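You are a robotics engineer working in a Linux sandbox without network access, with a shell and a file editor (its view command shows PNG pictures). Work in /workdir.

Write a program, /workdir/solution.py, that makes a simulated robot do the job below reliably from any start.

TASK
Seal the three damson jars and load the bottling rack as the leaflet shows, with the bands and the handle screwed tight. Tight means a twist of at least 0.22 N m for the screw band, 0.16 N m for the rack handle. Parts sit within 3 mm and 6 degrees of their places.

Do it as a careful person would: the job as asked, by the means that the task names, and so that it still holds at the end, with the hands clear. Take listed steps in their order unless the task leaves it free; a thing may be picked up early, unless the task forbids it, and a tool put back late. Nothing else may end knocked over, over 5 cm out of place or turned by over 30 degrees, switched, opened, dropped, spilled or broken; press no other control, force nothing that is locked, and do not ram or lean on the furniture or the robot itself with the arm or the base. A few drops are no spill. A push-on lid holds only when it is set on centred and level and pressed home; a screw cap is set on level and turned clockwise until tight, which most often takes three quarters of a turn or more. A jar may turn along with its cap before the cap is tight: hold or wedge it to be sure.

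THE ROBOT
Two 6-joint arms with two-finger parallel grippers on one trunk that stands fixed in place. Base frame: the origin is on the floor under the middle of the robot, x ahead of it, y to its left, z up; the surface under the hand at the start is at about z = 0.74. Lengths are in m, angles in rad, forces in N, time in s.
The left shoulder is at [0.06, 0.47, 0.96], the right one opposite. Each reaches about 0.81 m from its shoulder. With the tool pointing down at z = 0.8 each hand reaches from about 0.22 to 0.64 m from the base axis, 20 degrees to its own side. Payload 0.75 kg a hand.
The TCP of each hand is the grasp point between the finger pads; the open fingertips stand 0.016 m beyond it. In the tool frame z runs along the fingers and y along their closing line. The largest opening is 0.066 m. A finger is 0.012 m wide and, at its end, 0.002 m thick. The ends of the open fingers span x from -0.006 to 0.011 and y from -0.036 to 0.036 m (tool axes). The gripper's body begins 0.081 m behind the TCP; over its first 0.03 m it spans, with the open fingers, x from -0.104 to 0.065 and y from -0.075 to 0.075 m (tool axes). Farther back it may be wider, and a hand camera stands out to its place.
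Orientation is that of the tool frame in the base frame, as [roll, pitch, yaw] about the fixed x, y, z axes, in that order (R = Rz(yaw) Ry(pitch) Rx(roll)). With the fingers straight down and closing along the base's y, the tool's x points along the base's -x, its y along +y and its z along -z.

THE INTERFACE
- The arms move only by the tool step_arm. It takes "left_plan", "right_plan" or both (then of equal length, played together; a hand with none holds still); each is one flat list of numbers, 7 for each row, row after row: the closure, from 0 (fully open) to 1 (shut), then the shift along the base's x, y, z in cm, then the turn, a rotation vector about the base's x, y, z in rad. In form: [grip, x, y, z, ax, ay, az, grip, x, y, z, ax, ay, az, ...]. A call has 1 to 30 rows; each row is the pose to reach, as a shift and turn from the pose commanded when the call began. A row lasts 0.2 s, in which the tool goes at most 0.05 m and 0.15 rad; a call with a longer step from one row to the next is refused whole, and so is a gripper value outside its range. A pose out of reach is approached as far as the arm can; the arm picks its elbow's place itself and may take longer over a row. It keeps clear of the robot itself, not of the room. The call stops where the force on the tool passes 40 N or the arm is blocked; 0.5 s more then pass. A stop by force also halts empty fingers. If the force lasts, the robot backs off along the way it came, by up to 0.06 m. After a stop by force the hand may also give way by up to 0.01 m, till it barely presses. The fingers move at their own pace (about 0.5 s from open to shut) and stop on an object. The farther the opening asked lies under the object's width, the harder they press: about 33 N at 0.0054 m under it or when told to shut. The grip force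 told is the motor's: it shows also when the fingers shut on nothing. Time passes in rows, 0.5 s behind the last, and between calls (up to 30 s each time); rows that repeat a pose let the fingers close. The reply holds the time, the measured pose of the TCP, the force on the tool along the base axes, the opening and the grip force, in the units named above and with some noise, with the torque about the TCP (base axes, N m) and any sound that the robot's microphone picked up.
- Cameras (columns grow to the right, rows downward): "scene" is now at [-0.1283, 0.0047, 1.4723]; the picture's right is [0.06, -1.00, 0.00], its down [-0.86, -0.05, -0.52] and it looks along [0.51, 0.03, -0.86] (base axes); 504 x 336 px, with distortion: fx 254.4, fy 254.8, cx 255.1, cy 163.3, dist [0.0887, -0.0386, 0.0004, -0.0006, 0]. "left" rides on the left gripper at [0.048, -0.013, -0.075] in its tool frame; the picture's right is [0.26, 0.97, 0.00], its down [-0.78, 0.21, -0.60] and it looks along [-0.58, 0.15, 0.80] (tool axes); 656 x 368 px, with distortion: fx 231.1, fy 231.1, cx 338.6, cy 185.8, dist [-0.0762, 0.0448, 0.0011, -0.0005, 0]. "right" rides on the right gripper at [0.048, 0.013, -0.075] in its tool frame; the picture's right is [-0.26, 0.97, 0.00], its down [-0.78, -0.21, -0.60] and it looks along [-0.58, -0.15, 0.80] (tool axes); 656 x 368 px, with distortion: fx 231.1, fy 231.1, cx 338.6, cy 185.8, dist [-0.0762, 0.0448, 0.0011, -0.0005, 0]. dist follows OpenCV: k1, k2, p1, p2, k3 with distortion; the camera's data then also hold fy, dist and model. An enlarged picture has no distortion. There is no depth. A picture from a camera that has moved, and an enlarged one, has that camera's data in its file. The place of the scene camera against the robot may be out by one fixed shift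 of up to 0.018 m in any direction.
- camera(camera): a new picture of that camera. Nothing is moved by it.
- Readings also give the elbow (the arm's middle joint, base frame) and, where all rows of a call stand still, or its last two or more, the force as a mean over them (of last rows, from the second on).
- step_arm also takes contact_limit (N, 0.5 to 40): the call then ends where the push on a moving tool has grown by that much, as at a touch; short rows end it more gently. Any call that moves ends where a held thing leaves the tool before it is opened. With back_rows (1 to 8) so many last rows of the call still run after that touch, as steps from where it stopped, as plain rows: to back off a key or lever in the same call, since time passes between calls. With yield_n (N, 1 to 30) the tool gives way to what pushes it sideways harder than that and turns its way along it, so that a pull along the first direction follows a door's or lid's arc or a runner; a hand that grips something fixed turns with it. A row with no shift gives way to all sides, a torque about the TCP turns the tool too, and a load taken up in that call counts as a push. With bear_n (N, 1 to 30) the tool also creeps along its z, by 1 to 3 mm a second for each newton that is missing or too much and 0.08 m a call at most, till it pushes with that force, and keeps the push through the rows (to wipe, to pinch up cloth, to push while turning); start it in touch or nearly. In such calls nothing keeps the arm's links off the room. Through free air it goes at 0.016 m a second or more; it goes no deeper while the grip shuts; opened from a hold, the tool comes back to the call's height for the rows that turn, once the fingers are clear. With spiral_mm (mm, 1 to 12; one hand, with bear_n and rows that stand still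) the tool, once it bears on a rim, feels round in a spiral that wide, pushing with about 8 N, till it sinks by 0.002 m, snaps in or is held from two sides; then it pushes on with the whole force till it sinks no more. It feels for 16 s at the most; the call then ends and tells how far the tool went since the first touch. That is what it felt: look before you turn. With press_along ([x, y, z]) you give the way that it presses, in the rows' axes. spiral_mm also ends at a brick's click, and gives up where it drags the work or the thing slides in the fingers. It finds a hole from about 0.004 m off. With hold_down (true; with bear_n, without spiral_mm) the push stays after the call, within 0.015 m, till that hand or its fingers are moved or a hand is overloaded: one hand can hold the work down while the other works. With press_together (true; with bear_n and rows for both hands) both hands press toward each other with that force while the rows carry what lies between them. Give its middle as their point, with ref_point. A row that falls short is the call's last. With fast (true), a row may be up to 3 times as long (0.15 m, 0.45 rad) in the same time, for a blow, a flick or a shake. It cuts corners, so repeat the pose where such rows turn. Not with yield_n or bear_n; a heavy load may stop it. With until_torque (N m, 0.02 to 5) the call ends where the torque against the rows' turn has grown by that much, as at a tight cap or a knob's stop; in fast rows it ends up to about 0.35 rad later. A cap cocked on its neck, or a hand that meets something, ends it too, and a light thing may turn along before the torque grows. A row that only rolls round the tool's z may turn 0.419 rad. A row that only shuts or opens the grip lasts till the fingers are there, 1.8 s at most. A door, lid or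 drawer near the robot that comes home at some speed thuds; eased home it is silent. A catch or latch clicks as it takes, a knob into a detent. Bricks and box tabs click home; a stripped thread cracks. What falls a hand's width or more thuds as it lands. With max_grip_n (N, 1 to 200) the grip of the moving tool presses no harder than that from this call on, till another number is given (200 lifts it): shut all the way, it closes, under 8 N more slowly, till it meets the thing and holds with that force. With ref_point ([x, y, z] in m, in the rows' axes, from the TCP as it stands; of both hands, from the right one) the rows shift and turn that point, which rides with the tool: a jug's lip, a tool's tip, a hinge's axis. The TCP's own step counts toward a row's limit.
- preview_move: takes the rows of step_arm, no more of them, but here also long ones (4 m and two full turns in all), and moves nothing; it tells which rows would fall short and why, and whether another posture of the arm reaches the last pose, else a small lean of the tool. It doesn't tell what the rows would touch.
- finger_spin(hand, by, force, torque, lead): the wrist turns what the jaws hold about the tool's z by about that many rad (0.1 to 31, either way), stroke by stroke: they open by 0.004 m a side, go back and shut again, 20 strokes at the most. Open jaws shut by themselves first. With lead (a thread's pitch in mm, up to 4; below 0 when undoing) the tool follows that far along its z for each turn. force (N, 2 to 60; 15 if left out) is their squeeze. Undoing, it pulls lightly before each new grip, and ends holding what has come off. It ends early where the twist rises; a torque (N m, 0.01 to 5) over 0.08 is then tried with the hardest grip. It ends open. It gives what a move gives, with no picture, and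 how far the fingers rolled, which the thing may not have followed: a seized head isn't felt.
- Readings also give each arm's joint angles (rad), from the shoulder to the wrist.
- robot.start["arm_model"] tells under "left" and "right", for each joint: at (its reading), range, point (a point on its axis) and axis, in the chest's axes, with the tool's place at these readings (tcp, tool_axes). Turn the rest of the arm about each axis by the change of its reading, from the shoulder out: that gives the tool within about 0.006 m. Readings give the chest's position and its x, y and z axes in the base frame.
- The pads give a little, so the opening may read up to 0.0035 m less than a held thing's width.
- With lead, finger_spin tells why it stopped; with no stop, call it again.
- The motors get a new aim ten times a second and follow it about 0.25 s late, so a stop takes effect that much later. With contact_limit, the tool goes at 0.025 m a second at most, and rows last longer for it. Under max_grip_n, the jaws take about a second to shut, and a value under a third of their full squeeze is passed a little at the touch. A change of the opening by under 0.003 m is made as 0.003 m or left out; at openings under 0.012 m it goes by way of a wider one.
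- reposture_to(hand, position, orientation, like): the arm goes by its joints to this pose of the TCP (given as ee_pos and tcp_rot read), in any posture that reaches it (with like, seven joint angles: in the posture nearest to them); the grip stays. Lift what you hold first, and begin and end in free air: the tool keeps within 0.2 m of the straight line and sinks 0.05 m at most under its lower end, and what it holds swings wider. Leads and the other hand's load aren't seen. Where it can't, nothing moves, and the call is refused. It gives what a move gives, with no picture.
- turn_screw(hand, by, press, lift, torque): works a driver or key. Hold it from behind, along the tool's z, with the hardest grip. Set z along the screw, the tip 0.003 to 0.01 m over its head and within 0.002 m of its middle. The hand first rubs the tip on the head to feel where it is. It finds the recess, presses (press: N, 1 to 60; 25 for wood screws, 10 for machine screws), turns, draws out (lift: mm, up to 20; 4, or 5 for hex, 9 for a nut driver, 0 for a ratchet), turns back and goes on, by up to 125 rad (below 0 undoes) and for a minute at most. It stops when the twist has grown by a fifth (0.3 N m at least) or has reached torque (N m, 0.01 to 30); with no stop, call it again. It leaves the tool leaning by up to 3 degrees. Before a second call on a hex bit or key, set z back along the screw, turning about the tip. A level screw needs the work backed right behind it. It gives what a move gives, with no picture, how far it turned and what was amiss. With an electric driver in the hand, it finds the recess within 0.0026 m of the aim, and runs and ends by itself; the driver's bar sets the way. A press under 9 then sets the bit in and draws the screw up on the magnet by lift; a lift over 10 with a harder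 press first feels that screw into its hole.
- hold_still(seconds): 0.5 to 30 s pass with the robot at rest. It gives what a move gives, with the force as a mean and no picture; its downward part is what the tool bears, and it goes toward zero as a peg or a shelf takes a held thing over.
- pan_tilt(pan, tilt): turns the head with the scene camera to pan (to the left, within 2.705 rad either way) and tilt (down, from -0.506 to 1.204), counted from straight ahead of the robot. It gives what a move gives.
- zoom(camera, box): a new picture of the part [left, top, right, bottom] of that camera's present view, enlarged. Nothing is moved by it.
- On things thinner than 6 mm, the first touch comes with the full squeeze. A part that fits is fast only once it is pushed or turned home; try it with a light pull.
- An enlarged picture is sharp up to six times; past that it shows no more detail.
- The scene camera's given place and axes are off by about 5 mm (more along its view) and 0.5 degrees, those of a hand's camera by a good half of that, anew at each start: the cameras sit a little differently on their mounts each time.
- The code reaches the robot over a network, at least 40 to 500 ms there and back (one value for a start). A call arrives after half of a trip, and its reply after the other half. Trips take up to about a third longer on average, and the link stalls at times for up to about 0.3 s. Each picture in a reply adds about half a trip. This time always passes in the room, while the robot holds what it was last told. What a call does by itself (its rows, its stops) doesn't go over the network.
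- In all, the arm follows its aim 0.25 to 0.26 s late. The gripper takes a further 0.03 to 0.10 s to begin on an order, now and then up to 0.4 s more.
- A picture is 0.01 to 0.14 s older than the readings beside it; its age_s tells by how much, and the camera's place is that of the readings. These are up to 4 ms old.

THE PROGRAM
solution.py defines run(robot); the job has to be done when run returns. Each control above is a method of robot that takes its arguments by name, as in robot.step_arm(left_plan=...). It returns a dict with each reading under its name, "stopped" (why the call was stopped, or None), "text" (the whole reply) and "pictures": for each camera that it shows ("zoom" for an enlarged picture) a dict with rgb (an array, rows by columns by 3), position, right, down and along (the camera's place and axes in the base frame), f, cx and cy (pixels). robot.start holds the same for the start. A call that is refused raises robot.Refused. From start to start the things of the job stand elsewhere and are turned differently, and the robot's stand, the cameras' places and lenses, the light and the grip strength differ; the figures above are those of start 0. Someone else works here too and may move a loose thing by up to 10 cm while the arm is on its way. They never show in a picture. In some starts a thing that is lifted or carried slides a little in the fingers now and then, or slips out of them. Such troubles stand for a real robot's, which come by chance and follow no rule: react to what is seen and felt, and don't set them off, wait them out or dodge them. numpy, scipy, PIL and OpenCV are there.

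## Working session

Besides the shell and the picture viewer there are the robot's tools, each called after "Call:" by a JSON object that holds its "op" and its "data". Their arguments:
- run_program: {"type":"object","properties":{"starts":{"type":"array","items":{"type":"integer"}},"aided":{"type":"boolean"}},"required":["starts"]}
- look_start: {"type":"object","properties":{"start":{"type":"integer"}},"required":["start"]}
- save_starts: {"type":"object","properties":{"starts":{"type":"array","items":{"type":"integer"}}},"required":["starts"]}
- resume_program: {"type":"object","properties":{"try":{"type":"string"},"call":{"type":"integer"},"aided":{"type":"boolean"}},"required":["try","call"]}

Start 0 reads:
t: 0.0
left_ee_pos: [0.2792, 0.0791, 1.0521]
left_tcp_rot: [3.131, -0.005, 3.14]
left_wrist_force: [0.4, -0.4, -0.2]
left_wrist_torque: [0.01, 0.0, -0.01]
left_gripper_width: 0.0661
left_grasp_force: 0.1
left_joint angles: [1.059, 0.323, 0.0, 1.159, 0.0, 1.67, 1.056]
left_elbow: [0.1341, 0.338, 1.226]
right_ee_pos: [0.3827, -0.2854, 1.0573]
right_tcp_rot: [-3.136, -0.007, -3.14]
right_wrist_force: [0.2, -1.2, 0.3]
right_wrist_torque: [-0.03, 0.01, 0.02]
right_gripper_width: 0.0661
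right_grasp_force: 0.0
right_joint angles: [0.52, 0.047, 0.0, 1.522, 0.0, 1.581, 0.518]
right_elbow: [0.124, -0.4331, 1.257]
chest position: [0.0, -0.0001, 0.96]
chest axes: [[1.0, 0.0, 0.0], [0.0, 1.0, 0.0], [0.0, 0.0, 1.0]]
head pan, tilt: [0.061, 1.03]
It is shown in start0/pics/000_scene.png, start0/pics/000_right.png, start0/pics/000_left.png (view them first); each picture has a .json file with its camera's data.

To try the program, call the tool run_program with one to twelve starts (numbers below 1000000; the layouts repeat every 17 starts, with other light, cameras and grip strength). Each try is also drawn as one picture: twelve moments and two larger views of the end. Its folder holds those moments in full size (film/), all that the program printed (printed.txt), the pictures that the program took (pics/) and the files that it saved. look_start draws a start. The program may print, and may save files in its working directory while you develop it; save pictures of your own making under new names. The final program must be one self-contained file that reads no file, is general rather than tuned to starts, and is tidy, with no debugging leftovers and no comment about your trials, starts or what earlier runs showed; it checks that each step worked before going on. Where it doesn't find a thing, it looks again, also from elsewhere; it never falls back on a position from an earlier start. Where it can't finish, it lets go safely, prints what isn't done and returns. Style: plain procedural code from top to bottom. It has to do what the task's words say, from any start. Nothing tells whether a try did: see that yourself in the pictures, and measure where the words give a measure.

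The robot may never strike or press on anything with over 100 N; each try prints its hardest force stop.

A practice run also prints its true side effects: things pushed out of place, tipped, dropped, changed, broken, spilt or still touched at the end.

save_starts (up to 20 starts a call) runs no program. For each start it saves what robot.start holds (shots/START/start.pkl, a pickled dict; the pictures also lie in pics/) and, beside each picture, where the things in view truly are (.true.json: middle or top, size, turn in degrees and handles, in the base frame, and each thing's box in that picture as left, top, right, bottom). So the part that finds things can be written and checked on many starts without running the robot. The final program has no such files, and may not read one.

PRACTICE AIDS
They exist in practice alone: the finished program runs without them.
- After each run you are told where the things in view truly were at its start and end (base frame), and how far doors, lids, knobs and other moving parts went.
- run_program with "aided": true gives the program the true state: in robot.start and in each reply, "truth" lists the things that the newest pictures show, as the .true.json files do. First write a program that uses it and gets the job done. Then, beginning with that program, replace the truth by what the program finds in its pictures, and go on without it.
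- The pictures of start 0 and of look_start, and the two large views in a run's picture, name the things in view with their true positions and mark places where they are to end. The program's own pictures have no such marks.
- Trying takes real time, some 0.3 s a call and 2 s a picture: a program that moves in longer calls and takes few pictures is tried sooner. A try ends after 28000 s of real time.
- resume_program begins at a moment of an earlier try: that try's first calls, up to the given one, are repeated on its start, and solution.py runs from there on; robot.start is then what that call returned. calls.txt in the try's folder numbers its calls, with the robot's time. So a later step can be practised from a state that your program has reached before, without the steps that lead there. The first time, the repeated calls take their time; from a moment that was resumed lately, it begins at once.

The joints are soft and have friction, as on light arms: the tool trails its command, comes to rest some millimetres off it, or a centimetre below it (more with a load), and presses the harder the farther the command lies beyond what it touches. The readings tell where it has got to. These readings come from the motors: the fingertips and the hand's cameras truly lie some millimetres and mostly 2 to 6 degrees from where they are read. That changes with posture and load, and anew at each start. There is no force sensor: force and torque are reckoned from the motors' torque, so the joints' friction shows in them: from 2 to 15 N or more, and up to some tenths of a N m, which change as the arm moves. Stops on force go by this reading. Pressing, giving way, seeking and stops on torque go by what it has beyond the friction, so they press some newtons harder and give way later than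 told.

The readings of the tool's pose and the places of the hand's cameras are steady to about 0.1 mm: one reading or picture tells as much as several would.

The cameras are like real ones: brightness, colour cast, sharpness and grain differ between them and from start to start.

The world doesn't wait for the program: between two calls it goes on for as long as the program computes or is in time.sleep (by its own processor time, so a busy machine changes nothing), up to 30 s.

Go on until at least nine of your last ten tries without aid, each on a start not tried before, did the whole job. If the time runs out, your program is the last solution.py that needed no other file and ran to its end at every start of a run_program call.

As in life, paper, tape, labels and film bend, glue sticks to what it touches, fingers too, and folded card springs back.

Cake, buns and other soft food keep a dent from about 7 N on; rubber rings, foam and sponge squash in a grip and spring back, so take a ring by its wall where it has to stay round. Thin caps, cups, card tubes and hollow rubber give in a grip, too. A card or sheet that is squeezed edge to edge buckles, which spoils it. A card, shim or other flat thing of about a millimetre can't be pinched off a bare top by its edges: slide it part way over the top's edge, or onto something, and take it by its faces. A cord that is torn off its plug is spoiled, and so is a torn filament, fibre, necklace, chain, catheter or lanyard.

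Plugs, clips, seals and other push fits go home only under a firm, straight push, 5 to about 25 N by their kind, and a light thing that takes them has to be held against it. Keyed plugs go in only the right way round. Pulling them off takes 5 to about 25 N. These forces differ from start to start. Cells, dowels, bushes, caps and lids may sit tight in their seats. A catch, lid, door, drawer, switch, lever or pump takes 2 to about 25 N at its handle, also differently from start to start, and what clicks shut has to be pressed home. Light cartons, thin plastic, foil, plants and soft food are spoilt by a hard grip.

```bash
cd /workdir; ls -laR . | head -50; nproc; free -g; python3 -c "import numpy, scipy, cv2, PIL; print(numpy.__version__, scipy.__version__, cv2.__version__, PIL.__version__)"; pip list 2>/dev/null
```

```text
.:
total 16
drwxr-xr-x  4 agent agent 4096 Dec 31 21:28 .
drwxr-xr-x 22 root  root  4096 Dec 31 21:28 ..
drwxr-xr-x  2 agent agent 4096 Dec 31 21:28 pics
drwxr-xr-x  3 agent agent 4096 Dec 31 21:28 start0

./pics:
total 8
drwxr-xr-x 2 agent agent 4096 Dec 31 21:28 .
drwxr-xr-x 4 agent agent 4096 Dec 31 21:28 ..

./start0:
total 12
drwxr-xr-x 3 agent agent 4096 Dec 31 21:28 .
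drwxr-xr-x 4 agent agent 4096 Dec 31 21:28 ..
drwxr-xr-x 2 agent agent 4096 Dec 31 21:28 pics

./start0/pics:
total 980
drwxr-xr-x 2 agent agent   4096 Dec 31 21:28 .
drwxr-xr-x 3 agent agent   4096 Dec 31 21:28 ..
-rw-r--r-- 1 agent agent    275 Jan  1  1970 000_left.json
-rw-r--r-- 1 agent agent 381883 Jan  1  1970 000_left.png
-rw-r--r-- 1 agent agent    278 Jan  1  1970 000_right.json
-rw-r--r-- 1 agent agent 323400 Jan  1  1970 000_right.png
-rw-r--r-- 1 agent agent    277 Jan  1  1970 000_scene.json
-rw-r--r-- 1 agent agent 273303 Jan  1  1970 000_scene.png
2
               total        used        free      shared  buff/cache   available
Mem:               3           0           3           0           0           3
Swap:              0           0           0
2.3.5 1.16.1 4.12.0 12.3.0
```

View /workdir/start0/pics/000_scene.png

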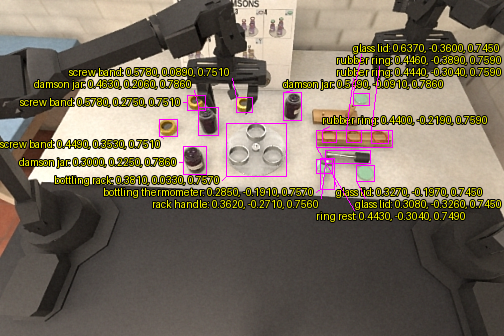

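View /workdir/start0/pics/000_right.png

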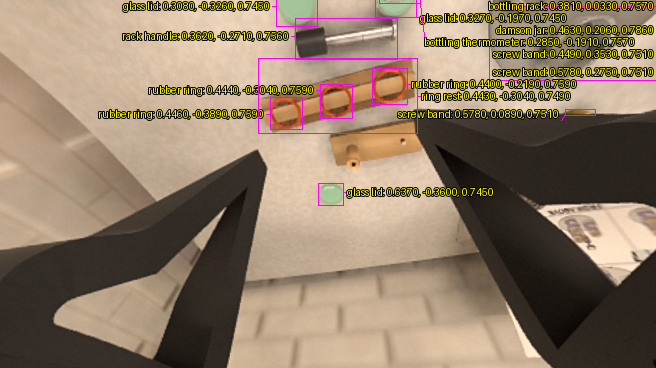

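View /workdir/start0/pics/000_left.png

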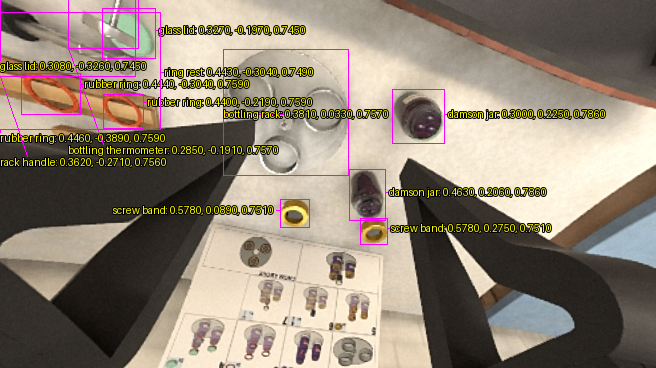

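Call:
{"op": "save_starts", "data": {"starts": [0,1,2,3,4,5,6,7,8,9,10,11,12,13,14,15,16]}}

```text
shots/0: start.pkl, pics/000_scene.true.json, pics/000_right.true.json, pics/000_left.true.json
shots/1: start.pkl, pics/000_scene.true.json, pics/000_right.true.json, pics/000_left.true.json
shots/2: start.pkl, pics/000_scene.true.json, pics/000_right.true.json, pics/000_left.true.json
shots/3: start.pkl, pics/000_scene.true.json, pics/000_right.true.json, pics/000_left.true.json
shots/4: start.pkl, pics/000_scene.true.json, pics/000_right.true.json, pics/000_left.true.json
shots/5: start.pkl, pics/000_scene.true.json, pics/000_right.true.json, pics/000_left.true.json
shots/6: start.pkl, pics/000_scene.true.json, pics/000_right.true.json, pics/000_left.true.json
shots/7: start.pkl, pics/000_scene.true.json, pics/000_right.true.json, pics/000_left.true.json
shots/8: start.pkl, pics/000_scene.true.json, pics/000_right.true.json, pics/000_left.true.json
shots/9: start.pkl, pics/000_scene.true.json, pics/000_right.true.json, pics/000_left.true.json
shots/10: start.pkl, pics/000_scene.true.json, pics/000_right.true.json, pics/000_left.true.json
shots/11: start.pkl, pics/000_scene.true.json, pics/000_right.true.json, pics/000_left.true.json
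shots/12: start.pkl, pics/000_scene.true.json, pics/000_right.true.json, pics/000_left.true.json
shots/13: start.pkl, pics/000_scene.true.json, pics/000_right.true.json, pics/000_left.true.json
shots/14: start.pkl, pics/000_scene.true.json, pics/000_right.true.json, pics/000_left.true.json
shots/15: start.pkl, pics/000_scene.true.json, pics/000_right.true.json, pics/000_left.true.json
shots/16: start.pkl, pics/000_scene.true.json, pics/000_right.true.json, pics/000_left.true.json
```

```bash
cd /workdir; cat start0/pics/*.json; ls -R shots | head -40; python3 -m pip list 2>/dev/null; python3 --version
```

```text
{"position": [0.2302, 0.0653, 1.1275], "right": [-0.2542, 0.967, 0.0098], "down": [0.7784, 0.1986, 0.5955], "along": [0.574, 0.1591, -0.8033], "f": 231.1, "cx": 338.6, "cy": 185.8, "fy": 231.1, "dist": [-0.0762, 0.0448, 0.0011, -0.0005, 0], "model": "radial", "age_s": 0.039}{"position": [0.3349, -0.2727, 1.1322], "right": [0.2541, 0.9672, -0.007], "down": [0.7802, -0.2006, 0.5924], "along": [0.5716, -0.156, -0.8056], "f": 231.1, "cx": 338.6, "cy": 185.8, "fy": 231.1, "dist": [-0.0762, 0.0448, 0.0011, -0.0005, 0], "model": "radial", "age_s": 0.035}{"position": [-0.1283, 0.0047, 1.4723], "right": [0.0607, -0.9982, 0.0], "down": [-0.8555, -0.052, -0.5151], "along": [0.5142, 0.0313, -0.8571], "f": 254.4, "cx": 255.1, "cy": 163.3, "fy": 254.8, "dist": [0.0887, -0.0386, 0.0004, -0.0006, 0], "model": "radial", "age_s": 0.049}shots:
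0
1
10
11
12
13
14
15
16
2
3
4
5
6
7
8
9

shots/0:
pics
start.pkl

shots/0/pics:
000_left.json
000_left.png
000_left.true.json
000_right.json
000_right.png
000_right.true.json
000_scene.json
000_scene.png
000_scene.true.json

shots/1:
pics
start.pkl

shots/1/pics:
000_left.json
Python 3.13.15
```

```bash
cd /workdir; cat shots/0/pics/000_scene.true.json; echo; python3 -c "
import pickle,pprint
d=pickle.load(open('shots/0/start.pkl','rb'))
for k,v in d.items():
    if k=='pictures':
        for c,p in v.items(): print(c,{a:(b if a!='rgb' else b.shape) for a,b in p.items()})
    else: print(k, ':', v)
"
```

```text
{"time_s": 0.0, "things": [{"name": "bottling rack", "centre": [0.381, 0.033, 0.757], "size": [0.21, 0.21, 0.034], "yaw": -87.0, "tilt": 0, "foot_top_z": [0.74, 0.774], "box": [226, 123, 286, 176]}, {"name": "damson jar", "centre": [0.3, 0.225, 0.786], "size": [0.06, 0.06, 0.092], "yaw": -71.0, "tilt": 0, "foot_top_z": [0.74, 0.832], "box": [183, 146, 206, 174]}, {"name": "rubber ring", "centre": [0.44, -0.219, 0.759], "size": [0.052, 0.052, 0.003], "yaw": -88.0, "tilt": 0, "foot_top_z": [0.758, 0.761], "box": [322, 130, 336, 142]}, {"name": "glass lid", "centre": [0.327, -0.197, 0.745], "size": [0.052, 0.052, 0.01], "yaw": 22.0, "tilt": 0, "foot_top_z": [0.74, 0.75], "box": [316, 159, 332, 173]}, {"name": "damson jar", "centre": [0.549, -0.091, 0.786], "size": [0.06, 0.06, 0.092], "yaw": -30.0, "tilt": 0, "foot_top_z": [0.74, 0.832], "box": [283, 92, 301, 120]}, {"name": "rubber ring", "centre": [0.444, -0.304, 0.759], "size": [0.052, 0.052, 0.003], "yaw": -88.0, "tilt": 0, "foot_top_z": [0.758, 0.761], "box": [346, 130, 361, 142]}, {"name": "glass lid", "centre": [0.308, -0.326, 0.745], "size": [0.052, 0.052, 0.01], "yaw": -113.0, "tilt": 0, "foot_top_z": [0.74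, 0.75], "box": [356, 165, 374, 181]}, {"name": "damson jar", "centre": [0.463, 0.206, 0.786], "size": [0.06, 0.06, 0.092], "yaw": 41.0, "tilt": 0, "foot_top_z": [0.74, 0.832], "box": [198, 107, 218, 135]}, {"name": "rubber ring", "centre": [0.446, -0.389, 0.759], "size": [0.052, 0.052, 0.003], "yaw": -88.0, "tilt": 0, "foot_top_z": [0.758, 0.761], "box": [371, 130, 388, 143]}, {"name": "glass lid", "centre": [0.637, -0.36, 0.745], "size": [0.052, 0.052, 0.01], "yaw": 142.0, "tilt": 0, "foot_top_z": [0.74, 0.75], "box": [353, 93, 369, 105]}, {"name": "bottling thermometer", "centre": [0.285, -0.191, 0.757], "size": [0.042, 0.042, 0.098], "yaw": 74.0, "tilt": 71, "foot_top_z": [0.719, 0.796], "box": [320, 158, 334, 189]}, {"name": "screw band", "centre": [0.449, 0.353, 0.751], "size": [0.06, 0.06, 0.023], "yaw": -97.0, "tilt": 0, "foot_top_z": [0.74, 0.763], "box": [159, 119, 177, 136]}, {"name": "screw band", "centre": [0.578, 0.275, 0.751], "size": [0.06, 0.06, 0.023], "yaw": 77.0, "tilt": 0, "foot_top_z": [0.74, 0.763], "box": [187, 95, 205, 110]}, {"name": "screw band", "centre": [0.578, 0.089, 0.751], "size": [0.06, 0.06, 0.023], "yaw": -175.0, "tilt": 0, "foot_top_z": [0.74, 0.763], "box": [236, 97, 252, 112]}, {"name": "rack handle", "centre": [0.362, -0.271, 0.756], "size": [0.034, 0.034, 0.135], "yaw": 177.0, "tilt": 88, "foot_top_z": [0.729, 0.782], "box": [325, 150, 370, 163]}, {"name": "ring rest", "centre": [0.443, -0.304, 0.749], "size": [0.25, 0.06, 0.018], "yaw": -88.0, "tilt": 0, "foot_top_z": [0.74, 0.758], "box": [316, 130, 392, 147]}]}
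stopped : None
text : t: 0.0
left_ee_pos: [0.2792, 0.0791, 1.0521]
left_tcp_rot: [3.131, -0.005, 3.14]
left_wrist_force: [0.4, -0.4, -0.2]
left_wrist_torque: [0.01, 0.0, -0.01]
left_gripper_width: 0.0661
left_grasp_force: 0.1
left_joint angles: [1.059, 0.323, 0.0, 1.159, 0.0, 1.67, 1.056]
left_elbow: [0.1341, 0.338, 1.226]
right_ee_pos: [0.3827, -0.2854, 1.0573]
right_tcp_rot: [-3.136, -0.007, -3.14]
right_wrist_force: [0.2, -1.2, 0.3]
right_wrist_torque: [-0.03, 0.01, 0.02]
right_gripper_width: 0.0661
right_grasp_force: 0.0
right_joint angles: [0.52, 0.047, 0.0, 1.522, 0.0, 1.581, 0.518]
right_elbow: [0.124, -0.4331, 1.257]
chest position: [0.0, -0.0001, 0.96]
chest axes: [[1.0, 0.0, 0.0], [0.0, 1.0, 0.0], [0.0, 0.0, 1.0]]
head pan, tilt: [0.061, 1.03]
t : 0.0
left_ee_pos : [0.2792, 0.0791, 1.0521]
left_tcp_rot : [3.131, -0.005, 3.14]
left_wrist_force : [0.4, -0.4, -0.2]
left_wrist_torque : [0.01, 0.0, -0.01]
left_gripper_width : 0.0661
left_grasp_force : 0.1
left_joint angles : [1.059, 0.323, 0.0, 1.159, 0.0, 1.67, 1.056]
left_elbow : [0.1341, 0.338, 1.226]
right_ee_pos : [0.3827, -0.2854, 1.0573]
right_tcp_rot : [-3.136, -0.007, -3.14]
right_wrist_force : [0.2, -1.2, 0.3]
right_wrist_torque : [-0.03, 0.01, 0.02]
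right_gripper_width : 0.0661
right_grasp_force : 0.0
right_joint angles : [0.52, 0.047, 0.0, 1.522, 0.0, 1.581, 0.518]
right_elbow : [0.124, -0.4331, 1.257]
chest position : [0.0, -0.0001, 0.96]
chest axes : [[1.0, 0.0, 0.0], [0.0, 1.0, 0.0], [0.0, 0.0, 1.0]]
head pan, tilt : [0.061, 1.03]
scene {'position': array([-0.1283,  0.0047,  1.4723]), 'right': array([ 0.0607, -0.9982,  0.    ]), 'down': array([-0.8555, -0.052 , -0.5151]), 'along': array([ 0.5142,  0.0313, -0.8571]), 'f': 254.4, 'cx': 255.1, 'cy': 163.3, 'fy': 254.8, 'dist': array([ 0.0887, -0.0386,  0.0004, -0.0006,  0.    ]), 'model': 'radial', 'age_s': 0.049, 'rgb': (336, 504, 3)}
right {'position': array([ 0.3349, -0.2727,  1.1322]), 'right': array([ 0.2541,  0.9672, -0.007 ]), 'down': array([ 0.7802, -0.2006,  0.5924]), 'along': array([ 0.5716, -0.156 , -0.8056]), 'f': 231.1, 'cx': 338.6, 'cy': 185.8, 'fy': 231.1, 'dist': array([-0.0762,  0.0448,  0.0011, -0.0005,  0.    ]), 'model': 'radial', 'age_s': 0.035, 'rgb': (368, 656, 3)}
left {'position': array([0.2302, 0.0653, 1.1275]), 'right': array([-0.2542,  0.967 ,  0.0098]), 'down': array([0.7784, 0.1986, 0.5955]), 'along': array([ 0.574 ,  0.1591, -0.8033]), 'f': 231.1, 'cx': 338.6, 'cy': 185.8, 'fy': 231.1, 'dist': array([-0.0762,  0.0448,  0.0011, -0.0005,  0.    ]), 'model': 'radial', 'age_s': 0.039, 'rgb': (368, 656, 3)}
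arm_model : {'left': {'at': [1.05976, 0.32306, 0.0, 1.15907, 0.00017, 1.67098, 1.05662], 'range': [[-3.05433, 3.05433], [-1.81514, 1.22173], [0.0, 0.0], [0.03491, 3.10669], [-3.05433, 3.05433], [-1.8326, 2.19911], [-3.05433, 3.05433]], 'point': [[0.06, 0.47, -0.048], [0.06, 0.47, 0.0], [0.06, 0.47, 0.0], [0.1342, 0.3377, 0.2656], [0.2316, 0.1639, 0.2833], [0.2803, 0.077, 0.2921], [0.2797, 0.0781, 0.1874]], 'axis': [[0.0, 0.0, -1.0], [0.8723, 0.489, 0.0], [0.0, 0.0, 0.0], [0.8723, 0.489, 0.0], [-0.4871, 0.8688, -0.0886], [0.8723, 0.489, -0.0002], [0.0058, -0.01, 0.9999]], 'slides': [False, False, False, False, False, False, False], 'tcp': [0.2792, 0.079, 0.0924], 'tool_axes': [[-1.0, 0.0024, 0.005], [0.0024, 0.9999, 0.01], [-0.005, 0.01, -0.9999]]}, 'right': {'at': [0.51976, 0.04712, 0.0, 1.52263, 0.00017, 1.58144, 0.51766], 'range': [[-3.05433, 3.05433], [-1.81514, 1.22173], [0.0, 0.0], [0.03491, 3.10669], [-3.05433, 3.05433], [-1.8326, 2.19911], [-3.05433, 3.05433]], 'point': [[0.06, -0.47, -0.0481], [0.06, -0.47, 0.0], [0.06, -0.47, 0.0], [0.1239, -0.4334, 0.2969], [0.2975, -0.3341, 0.2971], [0.3843, -0.2845, 0.2972], [0.3834, -0.2849, 0.1925]], 'axis': [[0.0, 0.0, 1.0], [-0.4967, 0.8679, 0.0], [0.0, 0.0, 0.0], [-0.4967, 0.8679, 0.0], [0.8679, 0.4967, 0.0012], [-0.4967, 0.8679, 0.0002], [-0.0084, -0.0045, -1.0]], 'slides': [False, False, False, False, False, False, False], 'tcp': [0.3827, -0.2854, 0.0975], 'tool_axes': [[-1.0, -0.0013, 0.0076], [-0.0014, 1.0, -0.0045], [-0.0076, -0.0045, -1.0]]}}
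```

```bash
cd /workdir; mkdir -p tmp; python3 -c "
from PIL import Image
ims=[Image.open(f'shots/{i}/pics/000_scene.png').crop((20,0,484,230)) for i in range(17)]
for k in range(3):
    W=Image.new('RGB',(464*2*2,230*2*3))
    for j,im in enumerate(ims[k*6:k*6+6]):
        W.paste(im.resize((928,460),Image.LANCZOS),((j%2)*928,(j//2)*460))
    W.save(f'tmp/m{k}.png')
"
```

```text
(no output)
```

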